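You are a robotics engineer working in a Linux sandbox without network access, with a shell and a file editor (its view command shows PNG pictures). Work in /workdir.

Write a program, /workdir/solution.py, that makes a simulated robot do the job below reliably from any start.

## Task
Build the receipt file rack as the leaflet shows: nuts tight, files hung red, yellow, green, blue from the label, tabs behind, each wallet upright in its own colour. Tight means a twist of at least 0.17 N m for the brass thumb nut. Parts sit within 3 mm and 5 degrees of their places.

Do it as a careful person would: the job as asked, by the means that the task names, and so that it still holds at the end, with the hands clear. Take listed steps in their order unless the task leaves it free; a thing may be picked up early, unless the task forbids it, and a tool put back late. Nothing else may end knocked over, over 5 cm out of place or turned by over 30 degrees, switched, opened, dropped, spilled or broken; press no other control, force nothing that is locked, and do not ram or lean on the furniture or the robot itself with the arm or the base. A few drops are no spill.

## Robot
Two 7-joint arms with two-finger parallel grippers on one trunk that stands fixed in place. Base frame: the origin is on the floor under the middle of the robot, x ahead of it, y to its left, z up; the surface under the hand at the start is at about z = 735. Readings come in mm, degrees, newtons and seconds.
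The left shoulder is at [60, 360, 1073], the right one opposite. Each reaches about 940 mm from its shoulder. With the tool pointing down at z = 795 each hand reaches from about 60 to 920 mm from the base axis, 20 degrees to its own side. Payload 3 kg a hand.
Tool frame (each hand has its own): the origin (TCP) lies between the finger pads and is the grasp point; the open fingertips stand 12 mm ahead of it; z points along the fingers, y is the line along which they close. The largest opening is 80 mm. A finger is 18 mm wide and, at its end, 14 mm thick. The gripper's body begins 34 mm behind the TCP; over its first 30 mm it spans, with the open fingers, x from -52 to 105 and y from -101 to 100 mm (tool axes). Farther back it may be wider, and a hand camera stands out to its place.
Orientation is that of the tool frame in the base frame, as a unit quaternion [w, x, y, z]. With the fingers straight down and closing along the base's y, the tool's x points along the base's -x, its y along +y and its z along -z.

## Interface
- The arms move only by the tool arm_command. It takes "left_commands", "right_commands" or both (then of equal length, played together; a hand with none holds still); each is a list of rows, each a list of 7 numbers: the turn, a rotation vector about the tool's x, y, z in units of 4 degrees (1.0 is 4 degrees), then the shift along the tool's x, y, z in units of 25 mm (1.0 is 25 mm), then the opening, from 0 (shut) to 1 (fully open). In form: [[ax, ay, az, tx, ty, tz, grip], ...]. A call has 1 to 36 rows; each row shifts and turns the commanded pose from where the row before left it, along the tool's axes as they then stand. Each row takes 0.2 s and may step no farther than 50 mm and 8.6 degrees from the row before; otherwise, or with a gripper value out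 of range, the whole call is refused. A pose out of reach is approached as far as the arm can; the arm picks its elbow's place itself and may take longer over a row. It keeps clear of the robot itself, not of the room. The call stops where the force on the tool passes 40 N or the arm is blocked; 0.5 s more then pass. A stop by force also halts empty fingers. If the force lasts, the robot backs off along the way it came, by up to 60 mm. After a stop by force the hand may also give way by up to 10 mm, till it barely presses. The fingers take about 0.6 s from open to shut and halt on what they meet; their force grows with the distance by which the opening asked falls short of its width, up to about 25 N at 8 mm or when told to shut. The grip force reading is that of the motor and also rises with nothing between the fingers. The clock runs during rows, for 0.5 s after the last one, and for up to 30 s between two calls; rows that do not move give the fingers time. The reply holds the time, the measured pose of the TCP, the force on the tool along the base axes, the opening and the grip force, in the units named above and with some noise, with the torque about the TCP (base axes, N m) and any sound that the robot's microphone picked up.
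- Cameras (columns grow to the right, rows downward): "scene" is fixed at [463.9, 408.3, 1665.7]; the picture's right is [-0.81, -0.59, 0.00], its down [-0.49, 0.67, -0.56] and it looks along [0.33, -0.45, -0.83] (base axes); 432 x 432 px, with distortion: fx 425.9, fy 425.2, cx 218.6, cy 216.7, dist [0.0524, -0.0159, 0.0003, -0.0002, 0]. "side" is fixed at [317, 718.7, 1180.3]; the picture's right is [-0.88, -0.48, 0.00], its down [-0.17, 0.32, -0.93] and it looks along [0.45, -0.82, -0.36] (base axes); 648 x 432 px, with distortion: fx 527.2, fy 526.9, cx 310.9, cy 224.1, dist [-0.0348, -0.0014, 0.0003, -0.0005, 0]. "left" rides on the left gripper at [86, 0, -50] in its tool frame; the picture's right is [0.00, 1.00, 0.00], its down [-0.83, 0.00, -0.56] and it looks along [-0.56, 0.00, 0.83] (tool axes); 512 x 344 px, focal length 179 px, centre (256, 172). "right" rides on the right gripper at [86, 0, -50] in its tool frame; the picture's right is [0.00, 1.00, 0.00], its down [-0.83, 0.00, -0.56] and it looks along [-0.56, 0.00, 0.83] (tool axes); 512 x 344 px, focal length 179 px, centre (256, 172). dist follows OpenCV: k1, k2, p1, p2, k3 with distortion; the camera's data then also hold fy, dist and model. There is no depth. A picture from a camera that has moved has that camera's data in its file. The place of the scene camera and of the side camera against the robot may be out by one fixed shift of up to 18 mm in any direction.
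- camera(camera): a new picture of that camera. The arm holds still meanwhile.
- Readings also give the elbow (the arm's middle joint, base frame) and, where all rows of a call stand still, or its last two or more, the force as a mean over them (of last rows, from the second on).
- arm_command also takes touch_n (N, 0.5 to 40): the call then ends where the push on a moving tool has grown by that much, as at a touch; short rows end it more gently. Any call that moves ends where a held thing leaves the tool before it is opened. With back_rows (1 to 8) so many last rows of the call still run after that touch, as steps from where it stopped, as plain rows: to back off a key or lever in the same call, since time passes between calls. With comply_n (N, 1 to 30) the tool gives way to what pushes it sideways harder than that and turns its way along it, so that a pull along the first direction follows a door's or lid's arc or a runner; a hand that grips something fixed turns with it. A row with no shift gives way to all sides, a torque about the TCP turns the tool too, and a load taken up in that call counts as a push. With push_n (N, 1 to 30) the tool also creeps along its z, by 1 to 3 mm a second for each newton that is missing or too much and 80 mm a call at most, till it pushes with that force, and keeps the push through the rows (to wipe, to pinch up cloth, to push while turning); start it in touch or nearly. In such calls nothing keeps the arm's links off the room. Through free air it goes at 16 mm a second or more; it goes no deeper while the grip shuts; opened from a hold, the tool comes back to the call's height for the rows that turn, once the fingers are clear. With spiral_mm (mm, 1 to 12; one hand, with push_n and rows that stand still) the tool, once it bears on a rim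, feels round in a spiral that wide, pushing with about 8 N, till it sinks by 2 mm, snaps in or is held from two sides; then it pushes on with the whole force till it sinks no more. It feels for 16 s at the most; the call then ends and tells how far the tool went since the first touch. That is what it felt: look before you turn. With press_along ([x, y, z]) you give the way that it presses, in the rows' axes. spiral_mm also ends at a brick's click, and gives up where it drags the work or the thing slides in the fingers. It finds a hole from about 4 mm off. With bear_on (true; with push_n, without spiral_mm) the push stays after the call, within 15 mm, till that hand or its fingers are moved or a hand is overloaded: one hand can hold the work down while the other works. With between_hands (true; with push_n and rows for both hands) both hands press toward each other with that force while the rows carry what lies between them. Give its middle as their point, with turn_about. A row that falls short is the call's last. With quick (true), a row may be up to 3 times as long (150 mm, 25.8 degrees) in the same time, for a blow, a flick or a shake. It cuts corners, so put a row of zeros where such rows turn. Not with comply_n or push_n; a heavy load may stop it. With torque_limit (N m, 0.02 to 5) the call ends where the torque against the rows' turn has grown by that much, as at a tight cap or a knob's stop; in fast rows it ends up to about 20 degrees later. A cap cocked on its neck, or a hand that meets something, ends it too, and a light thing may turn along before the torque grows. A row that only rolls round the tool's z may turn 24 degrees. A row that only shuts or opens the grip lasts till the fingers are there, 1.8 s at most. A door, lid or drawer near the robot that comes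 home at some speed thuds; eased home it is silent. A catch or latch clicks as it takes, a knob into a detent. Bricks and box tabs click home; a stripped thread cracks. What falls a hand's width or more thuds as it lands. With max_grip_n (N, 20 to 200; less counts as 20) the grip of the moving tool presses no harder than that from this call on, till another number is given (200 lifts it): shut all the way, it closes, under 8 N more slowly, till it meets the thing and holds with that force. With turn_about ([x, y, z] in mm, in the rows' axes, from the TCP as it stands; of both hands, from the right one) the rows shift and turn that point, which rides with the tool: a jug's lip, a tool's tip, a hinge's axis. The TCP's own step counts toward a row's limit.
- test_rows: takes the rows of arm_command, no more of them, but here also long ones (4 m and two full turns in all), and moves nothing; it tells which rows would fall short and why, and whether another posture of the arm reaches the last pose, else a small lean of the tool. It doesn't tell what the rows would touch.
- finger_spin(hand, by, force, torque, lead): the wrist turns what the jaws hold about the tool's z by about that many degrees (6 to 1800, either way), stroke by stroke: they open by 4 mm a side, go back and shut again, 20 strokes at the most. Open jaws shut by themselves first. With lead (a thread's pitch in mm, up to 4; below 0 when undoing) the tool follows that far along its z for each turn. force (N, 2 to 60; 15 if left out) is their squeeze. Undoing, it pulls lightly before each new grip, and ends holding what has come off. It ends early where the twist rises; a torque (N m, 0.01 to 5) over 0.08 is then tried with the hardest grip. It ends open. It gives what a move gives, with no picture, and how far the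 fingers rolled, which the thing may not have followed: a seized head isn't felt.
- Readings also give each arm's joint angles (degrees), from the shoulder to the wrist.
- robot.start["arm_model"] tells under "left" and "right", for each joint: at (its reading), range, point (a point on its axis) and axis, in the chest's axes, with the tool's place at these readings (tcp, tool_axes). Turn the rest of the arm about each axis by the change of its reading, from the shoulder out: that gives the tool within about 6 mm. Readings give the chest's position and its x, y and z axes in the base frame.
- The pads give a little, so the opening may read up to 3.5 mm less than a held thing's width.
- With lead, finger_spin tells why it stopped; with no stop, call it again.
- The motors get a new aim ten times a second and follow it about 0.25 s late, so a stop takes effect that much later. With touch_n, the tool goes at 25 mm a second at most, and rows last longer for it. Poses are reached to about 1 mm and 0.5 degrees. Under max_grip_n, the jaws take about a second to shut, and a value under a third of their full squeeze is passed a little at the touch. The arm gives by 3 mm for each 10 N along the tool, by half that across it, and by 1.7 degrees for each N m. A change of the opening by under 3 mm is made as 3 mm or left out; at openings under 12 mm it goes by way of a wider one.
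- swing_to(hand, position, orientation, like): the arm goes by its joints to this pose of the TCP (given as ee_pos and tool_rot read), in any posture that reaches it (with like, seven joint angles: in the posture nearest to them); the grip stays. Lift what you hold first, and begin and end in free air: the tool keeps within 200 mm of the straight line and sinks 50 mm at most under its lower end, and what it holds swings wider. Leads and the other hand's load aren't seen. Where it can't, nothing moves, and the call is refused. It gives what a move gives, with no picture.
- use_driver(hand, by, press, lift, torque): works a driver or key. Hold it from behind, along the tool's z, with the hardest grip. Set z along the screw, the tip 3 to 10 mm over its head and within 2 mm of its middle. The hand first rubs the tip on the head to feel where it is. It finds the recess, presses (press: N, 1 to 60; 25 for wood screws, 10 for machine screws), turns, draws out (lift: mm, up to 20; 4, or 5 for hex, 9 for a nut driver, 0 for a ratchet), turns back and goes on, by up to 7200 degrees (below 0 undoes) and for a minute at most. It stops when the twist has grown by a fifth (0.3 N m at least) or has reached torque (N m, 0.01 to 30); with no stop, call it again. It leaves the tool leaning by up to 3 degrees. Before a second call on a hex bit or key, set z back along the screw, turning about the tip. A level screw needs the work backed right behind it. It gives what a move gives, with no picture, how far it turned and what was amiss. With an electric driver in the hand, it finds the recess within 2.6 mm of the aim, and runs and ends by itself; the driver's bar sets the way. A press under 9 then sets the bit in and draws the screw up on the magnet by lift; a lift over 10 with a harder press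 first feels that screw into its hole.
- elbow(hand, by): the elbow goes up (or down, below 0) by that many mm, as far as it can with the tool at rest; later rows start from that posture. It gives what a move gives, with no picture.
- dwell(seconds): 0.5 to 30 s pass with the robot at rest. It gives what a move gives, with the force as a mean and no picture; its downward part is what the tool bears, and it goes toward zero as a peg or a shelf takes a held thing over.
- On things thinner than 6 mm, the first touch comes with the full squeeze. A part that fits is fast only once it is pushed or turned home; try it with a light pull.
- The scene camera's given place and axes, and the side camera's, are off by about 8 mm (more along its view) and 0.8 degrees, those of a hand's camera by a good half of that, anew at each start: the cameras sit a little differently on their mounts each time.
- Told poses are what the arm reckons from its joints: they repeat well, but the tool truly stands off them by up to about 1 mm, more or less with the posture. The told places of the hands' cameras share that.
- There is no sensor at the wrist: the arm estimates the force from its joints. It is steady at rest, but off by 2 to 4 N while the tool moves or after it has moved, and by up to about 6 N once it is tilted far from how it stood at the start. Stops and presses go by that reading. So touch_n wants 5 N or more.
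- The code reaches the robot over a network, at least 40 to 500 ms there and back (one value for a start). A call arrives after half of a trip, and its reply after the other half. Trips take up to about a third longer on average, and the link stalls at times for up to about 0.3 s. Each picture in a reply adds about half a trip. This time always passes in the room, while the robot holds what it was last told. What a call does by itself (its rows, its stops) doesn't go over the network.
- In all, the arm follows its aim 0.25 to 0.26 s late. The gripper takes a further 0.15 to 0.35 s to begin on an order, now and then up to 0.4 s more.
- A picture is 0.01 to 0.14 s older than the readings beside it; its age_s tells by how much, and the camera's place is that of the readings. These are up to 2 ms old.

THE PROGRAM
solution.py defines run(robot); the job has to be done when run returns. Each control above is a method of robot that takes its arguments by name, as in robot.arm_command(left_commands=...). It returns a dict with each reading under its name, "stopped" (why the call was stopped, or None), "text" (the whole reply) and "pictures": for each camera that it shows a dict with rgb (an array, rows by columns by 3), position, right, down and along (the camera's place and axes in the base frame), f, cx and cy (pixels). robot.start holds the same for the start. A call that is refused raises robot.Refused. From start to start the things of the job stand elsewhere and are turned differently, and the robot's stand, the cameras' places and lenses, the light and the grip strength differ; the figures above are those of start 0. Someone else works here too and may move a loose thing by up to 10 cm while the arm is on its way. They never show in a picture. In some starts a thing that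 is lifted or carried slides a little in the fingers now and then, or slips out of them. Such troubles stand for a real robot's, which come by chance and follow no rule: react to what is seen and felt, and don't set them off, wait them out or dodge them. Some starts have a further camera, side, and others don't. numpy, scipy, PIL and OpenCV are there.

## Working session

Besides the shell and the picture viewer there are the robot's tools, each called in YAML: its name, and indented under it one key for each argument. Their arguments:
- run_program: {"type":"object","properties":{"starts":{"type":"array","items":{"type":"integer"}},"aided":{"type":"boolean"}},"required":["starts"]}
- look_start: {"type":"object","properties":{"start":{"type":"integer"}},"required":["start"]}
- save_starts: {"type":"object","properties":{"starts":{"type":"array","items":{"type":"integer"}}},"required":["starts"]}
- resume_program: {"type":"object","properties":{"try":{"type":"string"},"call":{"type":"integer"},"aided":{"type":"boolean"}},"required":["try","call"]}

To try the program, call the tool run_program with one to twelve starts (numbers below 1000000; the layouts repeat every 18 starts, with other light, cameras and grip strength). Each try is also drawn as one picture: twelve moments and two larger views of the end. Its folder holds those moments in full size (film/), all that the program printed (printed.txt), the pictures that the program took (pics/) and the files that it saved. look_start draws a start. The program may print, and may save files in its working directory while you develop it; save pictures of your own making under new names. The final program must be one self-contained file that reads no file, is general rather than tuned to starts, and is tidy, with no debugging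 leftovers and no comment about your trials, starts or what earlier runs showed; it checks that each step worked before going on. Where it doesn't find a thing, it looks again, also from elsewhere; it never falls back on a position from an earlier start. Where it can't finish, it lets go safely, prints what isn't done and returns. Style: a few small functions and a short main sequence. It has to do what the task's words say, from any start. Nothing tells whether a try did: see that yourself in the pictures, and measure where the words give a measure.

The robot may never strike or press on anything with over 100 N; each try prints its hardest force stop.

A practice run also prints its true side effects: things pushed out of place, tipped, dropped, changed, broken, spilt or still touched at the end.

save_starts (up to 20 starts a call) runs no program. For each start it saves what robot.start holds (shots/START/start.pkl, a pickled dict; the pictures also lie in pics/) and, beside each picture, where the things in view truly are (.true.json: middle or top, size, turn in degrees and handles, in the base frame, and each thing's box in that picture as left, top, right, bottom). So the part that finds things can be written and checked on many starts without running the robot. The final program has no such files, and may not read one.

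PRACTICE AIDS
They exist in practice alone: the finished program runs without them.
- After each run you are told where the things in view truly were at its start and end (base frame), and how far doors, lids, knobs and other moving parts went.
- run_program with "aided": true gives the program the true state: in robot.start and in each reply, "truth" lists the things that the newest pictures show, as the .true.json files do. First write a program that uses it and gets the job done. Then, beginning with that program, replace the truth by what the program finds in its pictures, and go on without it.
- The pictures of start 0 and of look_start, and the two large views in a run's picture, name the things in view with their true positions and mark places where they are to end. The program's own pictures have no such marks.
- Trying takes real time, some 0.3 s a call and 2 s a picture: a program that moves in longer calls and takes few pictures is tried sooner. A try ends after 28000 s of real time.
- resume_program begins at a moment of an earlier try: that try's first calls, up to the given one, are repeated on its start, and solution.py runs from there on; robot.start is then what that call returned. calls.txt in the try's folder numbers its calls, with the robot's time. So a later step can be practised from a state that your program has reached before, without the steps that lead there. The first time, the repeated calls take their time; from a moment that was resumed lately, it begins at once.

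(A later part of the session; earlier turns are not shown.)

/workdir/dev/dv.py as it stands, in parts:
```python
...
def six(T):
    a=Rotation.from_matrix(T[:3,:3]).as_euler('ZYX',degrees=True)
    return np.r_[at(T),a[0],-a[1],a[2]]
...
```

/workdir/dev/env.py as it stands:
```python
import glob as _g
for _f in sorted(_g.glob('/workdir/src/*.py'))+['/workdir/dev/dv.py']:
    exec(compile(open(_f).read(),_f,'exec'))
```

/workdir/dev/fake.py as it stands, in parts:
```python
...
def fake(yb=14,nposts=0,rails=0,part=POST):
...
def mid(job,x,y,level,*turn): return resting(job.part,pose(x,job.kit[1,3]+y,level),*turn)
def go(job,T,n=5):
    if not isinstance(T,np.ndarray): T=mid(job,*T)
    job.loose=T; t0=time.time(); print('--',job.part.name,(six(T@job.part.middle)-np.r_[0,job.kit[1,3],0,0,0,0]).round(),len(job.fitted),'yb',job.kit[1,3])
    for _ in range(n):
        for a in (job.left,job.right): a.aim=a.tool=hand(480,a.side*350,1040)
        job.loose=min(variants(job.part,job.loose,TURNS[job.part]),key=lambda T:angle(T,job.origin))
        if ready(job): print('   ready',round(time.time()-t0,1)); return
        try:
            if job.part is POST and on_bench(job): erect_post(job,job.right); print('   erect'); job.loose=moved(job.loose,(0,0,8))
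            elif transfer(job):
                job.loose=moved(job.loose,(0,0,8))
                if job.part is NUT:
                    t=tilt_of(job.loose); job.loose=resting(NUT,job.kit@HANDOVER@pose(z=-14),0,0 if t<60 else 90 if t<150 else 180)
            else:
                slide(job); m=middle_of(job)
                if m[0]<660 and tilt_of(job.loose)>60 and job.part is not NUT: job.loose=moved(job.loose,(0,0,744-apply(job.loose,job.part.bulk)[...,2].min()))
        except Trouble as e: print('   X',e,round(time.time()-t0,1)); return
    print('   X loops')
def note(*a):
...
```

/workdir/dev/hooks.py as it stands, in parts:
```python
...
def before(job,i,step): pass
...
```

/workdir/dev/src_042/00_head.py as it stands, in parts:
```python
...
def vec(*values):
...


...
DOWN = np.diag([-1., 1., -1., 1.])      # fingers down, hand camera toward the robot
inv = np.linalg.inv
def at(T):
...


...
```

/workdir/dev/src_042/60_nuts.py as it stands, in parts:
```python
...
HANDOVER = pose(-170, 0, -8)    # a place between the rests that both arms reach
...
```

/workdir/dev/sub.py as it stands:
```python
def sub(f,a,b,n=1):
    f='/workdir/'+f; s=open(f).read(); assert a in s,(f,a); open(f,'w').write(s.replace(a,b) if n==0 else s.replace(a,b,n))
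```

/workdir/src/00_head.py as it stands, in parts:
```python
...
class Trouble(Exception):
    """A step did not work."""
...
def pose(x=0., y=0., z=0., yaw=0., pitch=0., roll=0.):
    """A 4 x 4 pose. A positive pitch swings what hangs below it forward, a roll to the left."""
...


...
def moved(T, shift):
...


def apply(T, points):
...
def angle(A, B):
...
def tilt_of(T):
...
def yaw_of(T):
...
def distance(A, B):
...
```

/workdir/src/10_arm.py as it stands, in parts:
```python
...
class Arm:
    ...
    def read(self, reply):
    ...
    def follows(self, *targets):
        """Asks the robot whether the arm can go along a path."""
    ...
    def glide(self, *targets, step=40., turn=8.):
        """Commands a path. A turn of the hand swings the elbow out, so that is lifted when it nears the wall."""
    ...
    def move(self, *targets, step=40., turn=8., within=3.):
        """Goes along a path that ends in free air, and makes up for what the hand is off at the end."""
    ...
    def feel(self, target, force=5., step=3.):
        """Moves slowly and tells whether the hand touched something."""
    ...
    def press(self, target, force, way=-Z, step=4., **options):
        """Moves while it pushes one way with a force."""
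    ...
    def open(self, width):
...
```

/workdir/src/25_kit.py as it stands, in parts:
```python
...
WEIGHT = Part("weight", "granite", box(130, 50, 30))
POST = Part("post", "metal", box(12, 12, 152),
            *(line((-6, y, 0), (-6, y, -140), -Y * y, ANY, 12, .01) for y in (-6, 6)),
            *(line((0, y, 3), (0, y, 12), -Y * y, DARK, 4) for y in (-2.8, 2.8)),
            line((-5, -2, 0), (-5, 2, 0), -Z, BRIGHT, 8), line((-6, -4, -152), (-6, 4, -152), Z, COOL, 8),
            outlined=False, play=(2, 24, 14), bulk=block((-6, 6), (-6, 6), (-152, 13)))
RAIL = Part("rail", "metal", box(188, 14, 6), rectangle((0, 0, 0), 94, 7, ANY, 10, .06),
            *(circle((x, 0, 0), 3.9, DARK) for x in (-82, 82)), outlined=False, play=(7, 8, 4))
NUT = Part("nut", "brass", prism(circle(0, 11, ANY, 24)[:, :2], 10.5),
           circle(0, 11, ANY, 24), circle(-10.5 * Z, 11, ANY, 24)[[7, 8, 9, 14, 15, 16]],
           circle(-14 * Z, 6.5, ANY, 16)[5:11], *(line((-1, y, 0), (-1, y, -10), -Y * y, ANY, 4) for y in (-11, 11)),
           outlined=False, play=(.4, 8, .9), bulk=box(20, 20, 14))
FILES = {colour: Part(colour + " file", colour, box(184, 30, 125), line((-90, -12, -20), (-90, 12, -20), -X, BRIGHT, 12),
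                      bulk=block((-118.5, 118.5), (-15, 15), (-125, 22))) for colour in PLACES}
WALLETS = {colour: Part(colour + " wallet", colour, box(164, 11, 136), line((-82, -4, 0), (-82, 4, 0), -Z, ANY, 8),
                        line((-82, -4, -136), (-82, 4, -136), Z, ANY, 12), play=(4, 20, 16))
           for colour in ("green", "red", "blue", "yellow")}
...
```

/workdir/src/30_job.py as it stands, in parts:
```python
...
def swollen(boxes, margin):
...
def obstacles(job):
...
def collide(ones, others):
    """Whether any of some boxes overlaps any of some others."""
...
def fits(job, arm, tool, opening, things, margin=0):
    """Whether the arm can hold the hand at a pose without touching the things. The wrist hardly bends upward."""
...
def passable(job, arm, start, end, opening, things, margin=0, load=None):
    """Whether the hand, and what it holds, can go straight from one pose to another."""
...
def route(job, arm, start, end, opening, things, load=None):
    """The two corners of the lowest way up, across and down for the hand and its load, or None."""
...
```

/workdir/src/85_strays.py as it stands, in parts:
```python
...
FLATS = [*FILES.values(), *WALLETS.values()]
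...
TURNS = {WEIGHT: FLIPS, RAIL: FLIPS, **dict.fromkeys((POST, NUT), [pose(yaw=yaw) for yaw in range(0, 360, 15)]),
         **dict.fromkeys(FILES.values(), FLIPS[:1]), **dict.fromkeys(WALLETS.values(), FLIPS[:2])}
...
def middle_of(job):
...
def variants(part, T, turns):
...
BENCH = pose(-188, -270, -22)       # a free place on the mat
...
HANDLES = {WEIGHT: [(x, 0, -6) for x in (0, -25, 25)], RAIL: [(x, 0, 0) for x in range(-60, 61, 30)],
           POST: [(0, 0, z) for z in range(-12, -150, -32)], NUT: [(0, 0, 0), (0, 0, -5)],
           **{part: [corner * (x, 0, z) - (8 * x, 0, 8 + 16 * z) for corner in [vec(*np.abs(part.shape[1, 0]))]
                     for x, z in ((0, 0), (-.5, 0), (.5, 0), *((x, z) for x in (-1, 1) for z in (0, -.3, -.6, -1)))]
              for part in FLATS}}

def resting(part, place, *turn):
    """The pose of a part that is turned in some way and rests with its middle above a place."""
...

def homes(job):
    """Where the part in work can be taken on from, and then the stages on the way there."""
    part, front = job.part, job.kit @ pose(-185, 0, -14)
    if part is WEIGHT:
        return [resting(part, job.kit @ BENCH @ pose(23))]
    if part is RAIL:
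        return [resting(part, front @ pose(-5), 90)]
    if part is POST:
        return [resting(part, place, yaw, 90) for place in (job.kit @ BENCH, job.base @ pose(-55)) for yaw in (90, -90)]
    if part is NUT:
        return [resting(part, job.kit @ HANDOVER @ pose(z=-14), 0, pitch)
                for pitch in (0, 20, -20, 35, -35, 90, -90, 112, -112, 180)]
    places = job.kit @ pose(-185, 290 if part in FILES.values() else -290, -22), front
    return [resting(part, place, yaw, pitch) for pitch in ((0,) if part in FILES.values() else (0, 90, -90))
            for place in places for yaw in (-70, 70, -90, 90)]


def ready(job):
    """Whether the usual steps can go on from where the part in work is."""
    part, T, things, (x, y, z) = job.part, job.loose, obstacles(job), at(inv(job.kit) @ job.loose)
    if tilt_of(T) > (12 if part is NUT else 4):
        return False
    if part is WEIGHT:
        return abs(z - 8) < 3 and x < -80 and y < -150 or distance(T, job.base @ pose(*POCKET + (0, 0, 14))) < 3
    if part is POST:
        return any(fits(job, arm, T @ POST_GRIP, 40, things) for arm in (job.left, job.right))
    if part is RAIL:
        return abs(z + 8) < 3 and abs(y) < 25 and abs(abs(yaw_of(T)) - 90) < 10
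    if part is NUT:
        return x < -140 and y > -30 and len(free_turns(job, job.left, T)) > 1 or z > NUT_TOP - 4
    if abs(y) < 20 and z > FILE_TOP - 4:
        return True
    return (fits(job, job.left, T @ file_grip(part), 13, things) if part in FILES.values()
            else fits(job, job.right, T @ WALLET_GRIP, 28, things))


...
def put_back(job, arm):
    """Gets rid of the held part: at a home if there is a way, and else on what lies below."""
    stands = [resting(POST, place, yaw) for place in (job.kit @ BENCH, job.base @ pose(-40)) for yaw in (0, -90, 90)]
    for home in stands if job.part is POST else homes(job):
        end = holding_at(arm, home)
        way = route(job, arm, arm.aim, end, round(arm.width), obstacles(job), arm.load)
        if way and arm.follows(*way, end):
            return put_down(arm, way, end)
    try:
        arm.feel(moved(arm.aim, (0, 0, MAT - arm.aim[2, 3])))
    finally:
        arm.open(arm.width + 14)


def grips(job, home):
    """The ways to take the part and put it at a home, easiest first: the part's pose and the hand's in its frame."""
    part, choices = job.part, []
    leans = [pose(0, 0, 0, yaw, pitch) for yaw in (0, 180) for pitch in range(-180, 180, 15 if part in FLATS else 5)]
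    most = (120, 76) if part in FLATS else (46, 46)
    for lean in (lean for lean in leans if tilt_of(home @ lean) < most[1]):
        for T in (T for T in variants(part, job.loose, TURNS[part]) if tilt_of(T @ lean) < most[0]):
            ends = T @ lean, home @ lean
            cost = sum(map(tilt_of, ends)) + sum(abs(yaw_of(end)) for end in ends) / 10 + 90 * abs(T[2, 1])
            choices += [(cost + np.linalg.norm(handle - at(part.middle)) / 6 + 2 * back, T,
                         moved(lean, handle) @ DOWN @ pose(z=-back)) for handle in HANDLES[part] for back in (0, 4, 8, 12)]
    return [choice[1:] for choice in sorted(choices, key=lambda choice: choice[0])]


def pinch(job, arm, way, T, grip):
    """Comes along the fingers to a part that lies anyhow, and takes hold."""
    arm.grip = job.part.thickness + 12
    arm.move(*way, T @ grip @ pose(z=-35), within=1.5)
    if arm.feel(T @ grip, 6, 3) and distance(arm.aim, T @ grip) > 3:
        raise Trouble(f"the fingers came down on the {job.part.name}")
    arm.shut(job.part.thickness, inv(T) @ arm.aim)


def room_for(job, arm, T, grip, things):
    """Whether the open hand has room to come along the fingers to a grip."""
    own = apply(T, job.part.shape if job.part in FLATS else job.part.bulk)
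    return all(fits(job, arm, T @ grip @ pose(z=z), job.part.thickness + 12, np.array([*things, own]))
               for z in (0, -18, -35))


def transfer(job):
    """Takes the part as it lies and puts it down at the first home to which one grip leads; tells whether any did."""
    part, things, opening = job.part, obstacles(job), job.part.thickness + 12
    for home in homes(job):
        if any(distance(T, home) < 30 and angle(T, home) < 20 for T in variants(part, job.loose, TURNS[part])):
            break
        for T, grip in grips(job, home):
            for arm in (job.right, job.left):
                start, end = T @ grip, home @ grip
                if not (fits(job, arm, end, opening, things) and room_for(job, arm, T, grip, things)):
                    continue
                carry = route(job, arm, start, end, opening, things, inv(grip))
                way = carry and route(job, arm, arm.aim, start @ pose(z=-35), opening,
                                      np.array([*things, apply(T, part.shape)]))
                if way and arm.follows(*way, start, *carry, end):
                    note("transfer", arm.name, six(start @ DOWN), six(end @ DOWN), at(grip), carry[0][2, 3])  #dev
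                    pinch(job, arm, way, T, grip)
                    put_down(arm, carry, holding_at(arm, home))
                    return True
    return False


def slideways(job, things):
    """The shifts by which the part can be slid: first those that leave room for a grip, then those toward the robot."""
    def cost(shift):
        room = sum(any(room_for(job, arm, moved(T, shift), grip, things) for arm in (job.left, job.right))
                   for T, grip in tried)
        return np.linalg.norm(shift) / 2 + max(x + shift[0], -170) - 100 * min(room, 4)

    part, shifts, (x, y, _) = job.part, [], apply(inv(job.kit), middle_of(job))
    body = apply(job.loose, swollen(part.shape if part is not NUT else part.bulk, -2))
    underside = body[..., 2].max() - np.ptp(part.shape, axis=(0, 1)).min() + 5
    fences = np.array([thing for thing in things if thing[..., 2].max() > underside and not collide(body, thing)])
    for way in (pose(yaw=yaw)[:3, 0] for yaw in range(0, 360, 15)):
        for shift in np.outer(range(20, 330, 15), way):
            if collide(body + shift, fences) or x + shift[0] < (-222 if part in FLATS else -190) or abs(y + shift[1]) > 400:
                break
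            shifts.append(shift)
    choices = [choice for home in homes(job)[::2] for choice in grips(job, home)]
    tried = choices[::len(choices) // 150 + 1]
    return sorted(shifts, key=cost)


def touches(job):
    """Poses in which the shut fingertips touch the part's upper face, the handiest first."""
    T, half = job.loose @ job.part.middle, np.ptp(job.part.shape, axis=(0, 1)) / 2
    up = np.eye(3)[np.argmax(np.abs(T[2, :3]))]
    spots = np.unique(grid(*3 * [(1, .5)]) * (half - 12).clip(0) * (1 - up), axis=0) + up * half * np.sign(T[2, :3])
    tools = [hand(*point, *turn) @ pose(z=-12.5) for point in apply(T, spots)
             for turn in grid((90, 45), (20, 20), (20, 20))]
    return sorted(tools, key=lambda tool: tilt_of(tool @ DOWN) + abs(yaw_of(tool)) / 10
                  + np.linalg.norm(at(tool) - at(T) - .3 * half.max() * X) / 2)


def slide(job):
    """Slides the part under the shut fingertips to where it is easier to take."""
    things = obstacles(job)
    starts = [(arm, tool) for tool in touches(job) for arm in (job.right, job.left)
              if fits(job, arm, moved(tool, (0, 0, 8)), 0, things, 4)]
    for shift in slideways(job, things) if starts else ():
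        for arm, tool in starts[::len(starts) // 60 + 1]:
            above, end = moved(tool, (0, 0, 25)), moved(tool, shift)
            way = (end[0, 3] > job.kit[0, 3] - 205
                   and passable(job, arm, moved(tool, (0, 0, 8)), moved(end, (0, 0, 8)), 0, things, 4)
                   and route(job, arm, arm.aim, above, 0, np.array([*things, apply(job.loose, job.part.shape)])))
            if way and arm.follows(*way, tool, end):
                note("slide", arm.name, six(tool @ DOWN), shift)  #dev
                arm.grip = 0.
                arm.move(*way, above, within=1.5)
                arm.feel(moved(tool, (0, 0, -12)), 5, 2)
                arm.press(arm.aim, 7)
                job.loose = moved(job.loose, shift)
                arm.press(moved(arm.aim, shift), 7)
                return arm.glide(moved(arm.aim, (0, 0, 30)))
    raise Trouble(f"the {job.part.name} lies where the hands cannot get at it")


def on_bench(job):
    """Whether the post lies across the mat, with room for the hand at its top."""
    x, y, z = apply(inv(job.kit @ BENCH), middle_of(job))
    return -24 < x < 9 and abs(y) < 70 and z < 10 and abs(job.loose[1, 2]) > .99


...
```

```bash
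cd /workdir && python3 - <<'E'
exec(open('dev/sub.py').read())
f='src/85_strays.py'
sub(f,'''           **{part: [corner * (x, 0, z) - (8 * x, 0, 8 + 16 * z) for corner in [vec(*np.abs(part.shape[1, 0]))]
                     for x, z in ((0, 0), (-.5, 0), (.5, 0), *((x, z) for x in (-1, 1) for z in (0, -.3, -.6, -1)))]
              for part in FLATS}}''','''           **dict.fromkeys(FILES.values(), [(x, 0, -8) for x in (-42, 0, 42)]
                           + [(x, 0, z) for x in (-84, 84) for z in (-8, -40, -70)]),
           **dict.fromkeys(WALLETS.values(), [(-37, 0, -8), (0, 0, 0), (37, 0, -8)]
                           + [(x, 0, z) for x in (-74, 74) for z in (-8, -40, -70, -128)])}''')
sub(f,'''    most = (120, 76) if part in FLATS else (46, 46)
''','''    most, backs = ((120, 76), (0, 4)) if part in FLATS else ((46, 46), (0, 4, 8, 12))
''')
sub(f,'for handle in HANDLES[part] for back in (0, 4, 8, 12)]','for handle in HANDLES[part] for back in backs]')
sub(f,'''        return np.linalg.norm(shift) / 2 + max(x + shift[0], -170) - 100 * min(room, 4)
''','''        return np.linalg.norm(shift) / 2 + (-100 * min(room + 2, 8) if room else max(x + shift[0], -170))
''')
sub(f,'''            if collide(body + shift, fences) or x + shift[0] < (-222 if part in FLATS else -190) or abs(y + shift[1]) > 400:
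                break
''','''            if (collide(body + shift, fences) or x + shift[0] < (-222 if part in FLATS else -190)
                    or abs(y + shift[1]) > max(400, abs(y) + 1)):
                break
''')
sub(f,'(half - 12).clip(0)','np.abs(half - 16)')
E
cat > /tmp/t.py <<'E'
exec(open('/workdir/dev/fake.py').read())
go(fake(-36,part=WALLETS['red']),(771,-228,756,-3,0,-90))
go(fake(14,part=WALLETS['yellow']),(800,-480,740,5,0,90))
go(fake(14,part=WALLETS['green']),(805,-265,744,0,0,20))
go(fake(14,part=FILES['blue']),(795,325,744,0,0,-15))
go(fake(14,part=FILES['green']),(795,175,750,0,0,30))
go(fake(64,part=FILES['yellow']),(790,480,744,10,0,-90))
E
cat > /tmp/t2.py <<'E'
exec(open('/workdir/dev/fake.py').read())
go(fake(14,0),(770,106,766,0,90,0))
go(fake(64,1),(760,60,766,30,90,0))
go(fake(14,1),(740,-215,744,0,90,0))
go(fake(14,3),(820,-215,744,180,90,0))
go(fake(14,2),(760,-147,744,0,90,0))
go(fake(-86,2),(780,160,744,0,90,0))
go(fake(-86,1),(640,-100,756,20,90,0))
go(fake(-86,3),(850,-60,766,60,90,0))
go(fake(14,1),(750,-150,744,80,75,0))
for x,y,l,yaw,p in ((640,300,744,0,180),(620,200,744,70,90),(640,63,744,0,0),(720,30,766,40,90),(830,150,744,0,180),(760,-80,766,0,180),(560,250,735,0,180)):
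    go(fake(14,part=NUT),(x,y,l,yaw,p,0))
go(fake(14,part=WEIGHT),(700,-40,766,30,0,0))
go(fake(14,part=RAIL),(740,0,766,70,0,0))
go(fake(14,part=RAIL),(630,0,752,50,0,0))
E
python3 /tmp/t.py > /tmp/o1 & python3 /tmp/t2.py; wait; cat /tmp/o1
```

```text
-- post [770. 106. 772.   0.  90.   0.] 1 yb 14.0
   S left [800. 120. 790.  90.  -0.   0.] [-30. -18.   0.]
   T right [708. 102. 780.   0.  -0.   0.] [ 612. -288.  758.   90.   -0.    0.] [  8.   0. -44.] 883
   erect
   ready 8.3
-- post [760.  60. 772.  30.  90.   0.] 2 yb 64.0
   T right [705.  92. 780.  30.  -0.   0.] [ 612. -270.  758.   90.   -0.    0.] [  8.   0. -12.] 858
   erect
   ready 0.2
-- post [ 740. -215.  750.    0.   90.    0.] 2 yb 14.0
   T right [ 675. -201.  758.    0.    5.    0.] [ 612. -321.  758.   90.    5.    0.] [  8.   0. -11.] 858
   erect
   ready 0.3
-- post [ 820. -215.  750.  180.   90.    0.] 4 yb 14.0
   X the post lies where the hands cannot get at it 3.2
-- post [ 760. -147.  750.    0.   90.    0.] 3 yb 14.0
   S right [ 790. -128.  768.  -90.   -0.    0.] [-125.    0.    0.]
   T right [ 635. -133.  758.    0.   -0.    0.] [ 612. -256.  758.   90.   -0.    0.] [  8.   0. -76.] 858
   erect
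   ready 5.2
-- post [780. 160. 750.   0.  90.   0.] 3 yb -86.0
   X the post lies where the hands cannot get at it 3.2
-- post [ 640. -100.  762.   20.   90.    0.] 2 yb -86.0
   T right [ 640. -186.  770.   20.   -0.    0.] [ 612. -356.  758.   90.   -0.    0.] [  8.   0. -76.] 858
   erect
   ready 0.2
-- post [850. -60. 772.  60.  90.   0.] 4 yb -86.0
   T right [ 818. -201.  780.   60.   -0.    0.] [ 612. -420.  758.   90.   -0.    0.] [  8.   0. -12.] 908
   erect
   ready 0.3
-- post [ 750. -150.  769.   80.   75.    0.] 2 yb 14.0
   T right [ 751. -132.  781.   80.  -20.    0.] [ 612. -255.  762.   90.   -5.    0.] [ 12.   0. -77.] 912
   erect
   ready 0.3
-- nut [640. 300. 749. 180.  -0. 180.] 7 yb 14.0
-- red wallet [ 771. -228.  762.   -3.   -0.  -90.] 12 yb -36.0
   S right [ 804. -266.  780.    0.   -0.    0.] [-170.    0.    0.]
   T right [ 521. -323.  750.  -48.   -0.   90.] [ 636. -267.  903.   70.  -45.   -0.] [  77.    0. -131.] 874
   T right [ 616. -324.  900.   70.   30.    0.] [ 590. -256.  810.  110.  -60.   -0.] [-74.   0. -70.] 935
   ready 10.9
-- yellow wallet [ 800. -480.  746.    5.   -0.   90.] 14 yb 14.0
   S right [ 833. -463.  764.    0.   -0.    0.] [-170.    0.    0.]
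   S right [ 663. -463.  768.    0.   -0.    0.] [ 0. 20.  0.]
   S right [ 663. -443.  768.    0.   -0.    0.] [-52. 193.   0.]
   T right [ 499. -199.  750.   80.   -0.  -90.] [ 636. -332.  900.  -70.  -15.    0.] [  74.    0. -128.] 850
   T right [ 592. -212.  826.  -70.   60.   -0.] [ 615. -276.  880.  -70.  -30.    0.] [0. 0. 0.] 926
   X loops
-- green wallet [ 805. -265.  810.    0.   -0.   20.] 11 yb 14.0
   S right [ 805. -264.  890.   45.   -0.    0.] [-67.  67.   0.]
   T right [ 738. -207.  874.    0.   -0.   20.] [ 615. -276.  880.  -70.   -0.    0.] [0. 0. 0.] 1049
   ready 7.3
-- blue file [795. 325. 808.   0.  -0. -15.] 7 yb 14.0
   S left [757. 355. 881.   0.  -0.   0.] [-135.   36.    0.]
   T left [618. 389. 861.   0.  -0. -15.] [601. 343. 861. -70.  -0.   0.] [-42.   0.  -8.] 1036
   ready 2.4
-- green file [795. 175. 812.   0.  -0.  30.] 8 yb 14.0
   S left [795. 162. 877.  90. -20.   0.] [-25.  25.   0.]
   S left [770. 182. 878.   0.  -0.   0.] [-14.  14.   0.]
   T left [670. 199. 862. -16.  26.  34.] [586. 385. 864. -70.  30.   0.] [-86.   0.  -5.] 1037
   ready 7.2
-- yellow file [790. 480. 759.  10.  -0. -90.] 9 yb 64.0
   S left [827. 551. 786.   0.  -0.   0.] [-185.    0.    0.]
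   T left [513. 583. 759.  10.  -0. -90.] [586. 433. 861. -70.  -0.   0.] [-84.   0.  -8.] 1034
   ready 4.3Traceback (most recent call last):
  File "/tmp/t2.py", line 12, in <module>
    go(fake(14,part=NUT),(x,y,l,yaw,p,0))
    ~~^^^^^^^^^^^^^^^^^^^^^^^^^^^^^^^^^^^
  File "<string>", line 38, in go
  File "/workdir/src/85_strays.py", line 226, in transfer
    np.array([*things, apply(T, part.shape)]))
    ~~~~~~~~^^^^^^^^^^^^^^^^^^^^^^^^^^^^^^^^^
ValueError: setting an array element with a sequence. The requested array has an inhomogeneous shape after 2 dimensions. The detected shape was (32, 2) + inhomogeneous part.
```

```bash
cd /workdir && python3 - <<'E'
exec(open('dev/sub.py').read())
f='src/85_strays.py'
sub(f,'''def room_for(job, arm, T, grip, things):
    """Whether the open hand has room to come along the fingers to a grip."""
    own = apply(T, job.part.shape if job.part in FLATS else job.part.bulk)
    return all(fits(job, arm, T @ grip @ pose(z=z), job.part.thickness + 12, np.array([*things, own]))
               for z in (0, -18, -35))
''','''def solid(part, T, margin=0):
    return apply(T, swollen(part.shape if part in FLATS else part.bulk, margin))


def room_for(job, arm, T, grip, things):
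    """Whether the open hand has room to come along the fingers to a grip."""
    things = np.array([*things, solid(job.part, T)])
    return all(fits(job, arm, T @ grip @ pose(z=z), job.part.thickness + 12, things) for z in (0, -18, -35))
''')
sub(f,'''                way = carry and route(job, arm, arm.aim, start @ pose(z=-35), opening,
                                      np.array([*things, apply(T, part.shape)]))
''','''                way = carry and route(job, arm, arm.aim, start @ pose(z=-35), opening, np.array([*things, solid(part, T)]))
''')
sub(f,'apply(job.loose, job.part.shape)])))','solid(job.part, job.loose)])))')
sub(f,'''    body = apply(job.loose, swollen(part.shape if part is not NUT else part.bulk, -2))
''','''    body, front = solid(part, job.loose, -2), -222 if part in FLATS else -190
''')
sub(f,'''            if (collide(body + shift, fences) or x + shift[0] < (-222 if part in FLATS else -190)
                    or abs(y + shift[1]) > max(400, abs(y) + 1)):
''','''            if collide(body + shift, fences) or x + shift[0] < front or abs(y + shift[1]) > max(400, abs(y) + 1):
''')
sub(f,'''        return np.linalg.norm(shift) / 2 + (-100 * min(room + 2, 8) if room else max(x + shift[0], -170))
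''','''        return np.abs(shift) @ (.4, .8, 0) + (-100 * min(room + 3, 9) if room else x + shift[0])
''')
sub(f,'''    choices = [choice for home in homes(job)[::2] for choice in grips(job, home)]
''','''    choices = [choice for home in homes(job) if tilt_of(home) < 1 or part not in FLATS for choice in grips(job, home)]
''')
E
sed -i 's/def go(job,T,n=5)/def go(job,T,n=7)/' dev/fake.py; sed -i '2,10d' /tmp/t2.py
python3 /tmp/t.py > /tmp/o1 & python3 /tmp/t2.py; wait; cat /tmp/o1
```

```text
-- nut [640. 300. 749. 180.  -0. 180.] 7 yb 14.0
   T left [635. 314. 760.   0.  25.   0.] [605.  14. 760.   0.  25.   0.] [  5.   0. -16.] 860
   T left [610.   9. 760. -90. -25.  -0.] [602.  14. 764.   0.  43.   0.] [ -5.   0. -16.] 835
   T right [601.  14. 762. 180. -45.   0.] [602.  14. 761.   0.  45.   0.] [-8.  0.  3.] 784
   ready 4.1
-- nut [620. 200. 754.  70.  90.   0.] 7 yb 14.0
   S left [617. 215. 777.   0.  -0.   0.] [  -0. -110.    0.]
   T left [ 617.   96.  762. -110.  -45.   -0.] [602.  14. 761.   0.  45.   0.] [-8.  0.  3.] 911
   ready 7.4
-- nut [640.  63. 753.   0.  -0.   0.] 7 yb 14.0
   T right [639.  77. 766.  15.   5.   0.] [609.  14. 766.   0.   5.   0.] [-1.  0.  8.] 891
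   ready 0.5
-- nut [720.  30. 776.  40.  90.   0.] 7 yb 14.0
   T right [718.  42. 784.  40.  20.   0.] [606.  14. 764. 180. -35.   0.] [-8.  0. -2.] 914
   ready 1.6
-- nut [830. 150. 749. 180.  -0. 180.] 7 yb 14.0
   X the nut lies where the hands cannot get at it 3.3
-- nut [760. -80. 771. 180.  -0. 180.] 7 yb 14.0
   X the nut lies where the hands cannot get at it 15.5
-- nut [560. 250. 740. 180.  -0. 180.] 7 yb 14.0
   T left [ 556.  261.  751. -150.  -25.   -0.] [602.  14. 764.   0.  43.   0.] [ -5.   0. -16.] 901
   T right [601.  14. 762. 180. -45.   0.] [602.  14. 761.   0.  45.   0.] [-8.  0.  3.] 784
   ready 1.4
-- weight [700. -40. 781.  30.  -0.   0.] 0 yb 14.0
   T right [700. -26. 790.  30.  -0.   0.] [ 635. -256.  768.    0.   -0.    0.] [ 0.  0. -6.] 943
   ready 0.1
-- rail [740.   0. 769.  70.  -0.   0.] 5 yb 14.0
   T right [740.  14. 780.  70.  -0.   0.] [610.  14. 766.  90.  -0.   0.] [0. 0. 8.] 941
   ready 0.2
-- rail [630.   0. 755.  50.  -0.   0.] 5 yb 14.0
   T right [611.  -9. 766.  50.  -0.   0.] [610. -16. 766.  90.  -0.   0.] [-30.   0.   8.] 891
   ready 0.1
-- red wallet [ 771. -228.  762.   -3.   -0.  -90.] 12 yb -36.0
   S right [ 804. -266.  780.    0.   -0.    0.] [-170.    0.    0.]
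   T right [ 521. -323.  750.  -48.   -0.   90.] [ 636. -267.  903.   70.  -45.   -0.] [  77.    0. -131.] 874
   T right [ 616. -324.  900.   70.   30.    0.] [ 590. -256.  810.  110.  -60.   -0.] [-74.   0. -70.] 935
   ready 10.5
-- yellow wallet [ 800. -480.  746.    5.   -0.   90.] 14 yb 14.0
   S right [ 833. -463.  764.    0.   -0.    0.] [-215.    0.    0.]
   T right [ 506. -413.  750.   50.   -0.  -90.] [ 636. -220.  900.   70.  -45.   -0.] [  74.    0. -128.] 924
   T right [ 616. -274.  900.   70.   30.   -0.] [ 590. -206.  810.  110.  -60.   -0.] [-74.   0. -70.] 935
   ready 9.0
-- green wallet [ 805. -265.  810.    0.   -0.   20.] 11 yb 14.0
   S right [ 838. -264.  890.    0.   -0.    0.] [-110.    0.    0.]
   T right [ 695. -274.  874.    0.   -0.   20.] [ 615. -276.  880.  -70.   -0.    0.] [0. 0. 0.] 1049
   ready 7.3
-- blue file [795. 325. 808.   0.  -0. -15.] 7 yb 14.0
   S left [833. 356. 881.   0.  -0.   0.] [-80.   0.   0.]
   T left [631. 353. 861.   0.  -0. -15.] [586. 383. 861. -70.  -0.   0.] [-84.   0.  -8.] 1036
   ready 2.6
-- green file [795. 175. 812.   0.  -0.  30.] 8 yb 14.0
   S left [795. 162. 877.  90. -20.   0.] [-35.   0.   0.]
   T left [673. 177. 833. -41.  49.  49.] [585. 222. 831.  70.  60.  -0.] [-87.   0. -38.] 1006
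   ready 3.6
-- yellow file [790. 480. 759.  10.  -0. -90.] 9 yb 64.0
   S left [827. 551. 786.   0.  -0.   0.] [-185.    0.    0.]
   T left [513. 583. 759.  10.  -0. -90.] [586. 433. 861. -70.  -0.   0.] [-84.   0.  -8.] 1034
   ready 4.8
```

```bash
cd /workdir && python3 - <<'E'
exec(open('dev/sub.py').read())
f='src/85_strays.py'
s=open(f).read()
def between(a,b,new):
    global s
    i=s.index(a); j=s.index(b,i); s=s[:i]+new+s[j:]
between('def homes(job):','def ready(job):','''def homes(job):
    """Groups of poses for the part in work: first those from which it can be taken on, then the stages before."""
    part, front = job.part, job.kit @ pose(-185, 0, -14)
    if part is WEIGHT:
        return [[resting(part, job.kit @ BENCH @ pose(23))]]
    if part is RAIL:
        return [[resting(part, front @ pose(-5), 90)]]
    if part is POST:
        return [[resting(part, place, yaw, 90) for yaw in (90, -90)] for place in (job.kit @ BENCH, job.base @ pose(-55))]
    if part is NUT:
        return [[resting(part, job.kit @ HANDOVER @ pose(z=-14), 0, pitch) for pitch in {tilt, -tilt}]
                for tilt in (0, 25, 38, 112, 180)]
    side, pitches = (1, [(0,)]) if part in FILES.values() else (-1, [(0,), (90, -90)])
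    return [[resting(part, place, yaw, pitch) for yaw in (-70, 70) for pitch in group]
            for group in pitches for place in (job.kit @ pose(-185, 270 * side, -22), front)]


''')
between('    stands = [resting(POST','        end = holding_at','''    stands = [resting(POST, place, yaw) for place in (job.kit @ BENCH, job.base @ pose(-40)) for yaw in (0, -90, 90)]
    for home in stands if job.part is POST else sum(homes(job), []):
''')
between('def grips(job, home):','def pinch(','''def grips(job, group):
    """The ways to put the part at one of some homes, easiest first: the home, the part's pose and the hand's in it."""
    part, choices = job.part, []
    most, step, backs = ((120, 76), 15, (0, 4)) if part in FLATS else ((46, 41), 5, (0, 4, 8, 12))
    leans = [pose(0, 0, 0, yaw, pitch) for yaw in (0, 180) for pitch in range(-180, 180, step)]
    for home, lean in ((home, lean) for home in group for lean in leans if tilt_of(home @ lean) < most[1]):
        for T in (T for T in variants(part, job.loose, TURNS[part]) if tilt_of(T @ lean) < most[0]):
            cost = sum(tilt_of(end) + (yaw_of(end) / 20) ** 2 for end in (T @ lean, home @ lean)) + 90 * abs(T[2, 1])
            choices += [(cost + np.linalg.norm(handle - at(part.middle)) / 6 + 2 * back, home, T,
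                         moved(lean, handle) @ DOWN @ pose(z=-back)) for handle in HANDLES[part] for back in backs]
    return [choice[1:] for choice in sorted(choices, key=lambda choice: choice[0])]


''')
between('    for home in homes(job):\n        if any(distance','            for arm in (job.right, job.left):\n                start','''    for group in homes(job):
        if any(distance(T, home) < 30 and angle(T, home) < 28 and (part is not NUT or tilt_of(home) > 45)
               for T in variants(part, job.loose, TURNS[part]) for home in group):
            break
        for home, T, grip in grips(job, group):
''')
between('def slideways(','def touches(','''def slideways(job, things):
    """The shifts by which the part can be slid, best first.

    A file or wallet that lies flat has to stand out over the table's edge; anything else needs room for a grip.
    """
    def cost(shift):
        if part in FLATS and tilt_of(job.loose) > 60:
            return np.hypot(3 * (x + shift[0] - front), abs(y + shift[1]) - 250)
        room = sum(any(room_for(job, arm, moved(T, shift), grip, things) for arm in (job.left, job.right))
                   for _, T, grip in choices[::len(choices) // 120 + 1])
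        return np.abs(shift) @ (.4, .8, 0) + (-100 * min(room + 3, 9) if room else x + shift[0])

    part, shifts, (x, y, _) = job.part, [], apply(inv(job.kit), middle_of(job))
    body, front = solid(part, job.loose, -2), -222 if part in FLATS else -190
    underside = body[..., 2].max() - np.ptp(part.shape, axis=(0, 1)).min() + 5
    fences = np.array([thing for thing in things if thing[..., 2].max() > underside and not collide(body, thing)])
    for way in (pose(yaw=yaw)[:3, 0] for yaw in range(0, 360, 15)):
        for shift in np.outer(range(15, 330, 12), way):
            if collide(body + shift, fences) or x + shift[0] < front or abs(y + shift[1]) > max(400, abs(y) + 1):
                break
            shifts.append(shift)
    choices = [choice for group in homes(job)[:2 if part in FLATS else None] for choice in grips(job, group)]
    return sorted(shifts, key=cost)


''')
between('def slide(job):','def on_bench(','''def slide(job):
    """Slides the part under the shut fingertips to where it is easier to take. The hand comes in from there."""
    things = obstacles(job)
    everything = np.array([*things, solid(job.part, job.loose)])
    starts = [(arm, tool) for tool in touches(job) for arm in (job.right, job.left)
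              if fits(job, arm, moved(tool, (0, 0, 8)), 0, things, 4)]
    for shift in slideways(job, things) if starts else ():
        for arm, tool in starts[::len(starts) // 60 + 1]:
            low, high = ([moved(tool, along + rise * Z) for along in (shift, 0)] for rise in (8, 28))
            way = (low[0][0, 3] > job.kit[0, 3] - 205 and passable(job, arm, *low, 0, things, 4)
                   and passable(job, arm, *high, 0, everything, 3) and route(job, arm, arm.aim, high[0], 0, everything))
            if way and arm.follows(*way, *high, tool, low[0]):
                note("slide", arm.name, six(tool @ DOWN), shift)  #dev
                arm.grip = 0.
                arm.move(*way, *high, step=25, within=1.5)
                arm.feel(moved(tool, (0, 0, -12)), 5, 2)
                arm.press(arm.aim, 7)
                job.loose = moved(job.loose, shift)
                arm.press(moved(arm.aim, shift), 7)
                return arm.glide(high[0])
    raise Trouble(f"the {job.part.name} lies where the hands cannot get at it")


''')
open(f,'w').write(s)
E
python3 /tmp/t.py > /tmp/o1 & python3 /tmp/t2.py; wait; cat /tmp/o1
```

```text
-- nut [640. 300. 749. 180.  -0. 180.] 7 yb 14.0
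   T left [635. 314. 760.   0.  25.   0.] [605.  14. 760.   0.  25.   0.] [  5.   0. -16.] 860
   S right [613.  15. 767.   0.  -0.   0.] [15.  0.  0.]
   S right [628.  15. 767.   0.  -0.   0.] [-15.   0.   0.]
   S right [613.  15. 767.   0.  -0.   0.] [15.  0.  0.]
   S right [628.  15. 767.   0.  -0.   0.] [-15.   0.   0.]
   S right [613.  15. 767.   0.  -0.   0.] [15.  0.  0.]
   S right [628.  15. 767.   0.  -0.   0.] [-15.   0.   0.]
   X loops
-- nut [620. 200. 754.  70.  90.   0.] 7 yb 14.0
   S left [617. 215. 777.   0.  -0.   0.] [  -0. -195.    0.]
   T left [ 619.   17.  762. -110.  -15.   -0.] [605.  14. 764.   0.  37.   0.] [-8.  0. -3.] 784
   ready 6.2
-- nut [640.  63. 753.   0.  -0.   0.] 7 yb 14.0
   T right [639.  77. 766.  15.   5.   0.] [609.  14. 766.   0.   5.   0.] [-1.  0.  8.] 891
   ready 0.4
-- nut [720.  30. 776.  40.  90.   0.] 7 yb 14.0
   T right [718.  42. 784.  40.  20.   0.] [606.  14. 764. 180. -32.   0.] [-8.  0. -2.] 914
   ready 1.3
-- nut [830. 150. 749. 180.  -0. 180.] 7 yb 14.0
   X the nut lies where the hands cannot get at it 4.1
-- nut [760. -80. 771. 180.  -0. 180.] 7 yb 14.0
   X the nut lies where the hands cannot get at it 15.5
-- nut [560. 250. 740. 180.  -0. 180.] 7 yb 14.0
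   T left [560. 264. 748.   0.  -0.   0.] [610.  14. 757.   0.  -0.   0.] [  0.   0. -13.] 770
   S right [613.  15. 767.   0.  -0.   0.] [15.  0.  0.]
   S right [628.  15. 767.   0.  -0.   0.] [-15.   0.   0.]
   S right [613.  15. 767.   0.  -0.   0.] [15.  0.  0.]
   S right [628.  15. 767.   0.  -0.   0.] [-15.   0.   0.]
   S right [613.  15. 767.   0.  -0.   0.] [15.  0.  0.]
   S right [628.  15. 767.   0.  -0.   0.] [-15.   0.   0.]
   X loops
-- weight [700. -40. 781.  30.  -0.   0.] 0 yb 14.0
   T right [700. -26. 790.  30.  -0.   0.] [ 635. -256.  768.    0.   -0.    0.] [ 0.  0. -6.] 943
   ready 0.1
-- rail [740.   0. 769.  70.  -0.   0.] 5 yb 14.0
   T right [740.  14. 780.  70.  -0.   0.] [610.  14. 766.  90.  -0.   0.] [0. 0. 8.] 941
   ready 0.1
-- rail [630.   0. 755.  50.  -0.   0.] 5 yb 14.0
   T right [611.  -9. 766.  50.  -0.   0.] [610. -16. 766.  90.  -0.   0.] [-30.   0.   8.] 891
   ready 0.1
-- red wallet [ 771. -228.  762.   -3.   -0.  -90.] 12 yb -36.0
   S right [ 804. -266.  780.  -90.   -0.    0.] [-188.  -50.    0.]
   T right [ 510. -283.  750.   42.   -0.  -90.] [ 590. -236.  840.  -70.   45.   -0.] [-74.   0. -40.] 874
   ready 3.3
-- yellow wallet [ 800. -480.  746.    5.   -0.   90.] 14 yb 14.0
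   S right [ 833. -463.  764.    0.   -0.    0.] [-212.   57.    0.]
   T right [ 510. -356.  750.   50.   -0.  -90.] [ 636. -312.  900.  -70.  -45.    0.] [  74.    0. -128.] 874
   T right [ 592. -192.  826.  -70.   60.    0.] [ 615. -256.  880.  -70.  -30.    0.] [0. 0. 0.] 926
   ready 4.1
-- green wallet [ 805. -265.  810.    0.   -0.   20.] 11 yb 14.0
   S right [ 838. -264.  890.    0.   -0.    0.] [-111.    0.    0.]
   T right [ 694. -274.  874.    0.   -0.   20.] [ 615. -256.  880.  -70.   -0.    0.] [0. 0. 0.] 1049
   ready 5.4
-- blue file [795. 325. 808.   0.  -0. -15.] 7 yb 14.0
   S left [833. 356. 881.   0.  -0.   0.] [-87.   0.   0.]
   T left [624. 353. 861.   0.  -0. -15.] [586. 363. 861. -70.  -0.   0.] [-84.   0.  -8.] 1036
   ready 2.1
-- green file [795. 175. 812.   0.  -0.  30.] 8 yb 14.0
   S left [795. 162. 877.  90. -20.   0.] [-39.   0.   0.]
   T left [669. 177. 833. -41.  49.  49.] [585. 202. 831.  70.  60.  -0.] [-87.   0. -38.] 1006
   ready 3.2
-- yellow file [790. 480. 759.  10.  -0. -90.] 9 yb 64.0
   S left [823. 573. 786. -90.  -0.   0.] [-210. -122.    0.]
   T left [487. 462. 759.  10.  -0. -90.] [586. 413. 861. -70.  -0.   0.] [-84.   0.  -8.] 984
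   ready 0.8
```

```bash
cd /workdir; ls; ls src dev; wc -l src/*; cat dev/cfg.py; cat dev/build.sh
```

```text
__pycache__
dev
pics
runs
shots
solution.py
src
start0
tools_truth.py
v
dev:
base0.py
build.sh
cases.py
cfg.py
dv.py
elb.py
env.py
fake.py
geo.py
hooks.py
log.sh
mode.txt
pics.py
s.sh
show.py
src_042
sub.py
sum.sh
t.py
t2.py
t_cal.py
t_geo.py
t_hunt.py
t_loc.py
t_post.py
t_sight.py
t_stock.py
vis0.py
zoom.py

src:
00_head.py
10_arm.py
20_vision.py
25_kit.py
30_job.py
40_weight.py
50_posts.py
55_rails.py
60_nuts.py
70_files.py
80_wallets.py
85_strays.py
90_main.py
  103 src/00_head.py
  142 src/10_arm.py
  266 src/20_vision.py
   64 src/25_kit.py
  266 src/30_job.py
   77 src/40_weight.py
   55 src/50_posts.py
   47 src/55_rails.py
  147 src/60_nuts.py
   89 src/70_files.py
   52 src/80_wallets.py
  338 src/85_strays.py
   67 src/90_main.py
 1713 total
FIRST='-'
def experiment(job):
    job.kit=job.base=pose(800,14,766)
    arm=job.right; park(job.left); park(arm)
    for y in (-400,-300,-200,-100):
        out=[]
        for phi in (-75,-60,-45,-30,-15,15,30,45,60,75):
            s=np.sign(phi); T=hand(520,y,750,phi-90*s,0,90*s); before=T@pose(z=-35)
            ok=arm.follows(raised(before,1020),before,T,raised(T,900),hand(600,y,900,phi-90*s),hand(600,y,900,0,30))
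            out.append(f'{phi}:{"ok" if ok else "--"}')
        note('MAP',y,*out)
    for y,phi in ((-250,-45),(-250,45),(-250,65)):
        s=np.sign(phi); T=hand(505,y,770,phi-90*s,0,90*s); before=T@pose(z=-35)
        try:
            for t in (raised(before,1020),before,T,raised(T,900),hand(560,y,950,phi-90*s),hand(560,y,950,0,30)):
                arm.move(t); note('GO',y,phi,six(arm.tool@DOWN).round(),vec(*arm.elbow).round(),vec(*arm.joints).round())
        except Trouble as e: note('X',e)
        arm.aim=arm.tool; park(arm)
#!/bin/bash
cd /workdir
if [ "$1" = final ]; then cat src/*.py | grep -v '#dev$' | python3 -c "import sys; print(sys.stdin.read().rstrip())" > solution.py
else cat src/*.py dev/dv.py dev/hooks.py dev/cfg.py > solution.py; fi
python3 -m py_compile solution.py && wc -l solution.py
```

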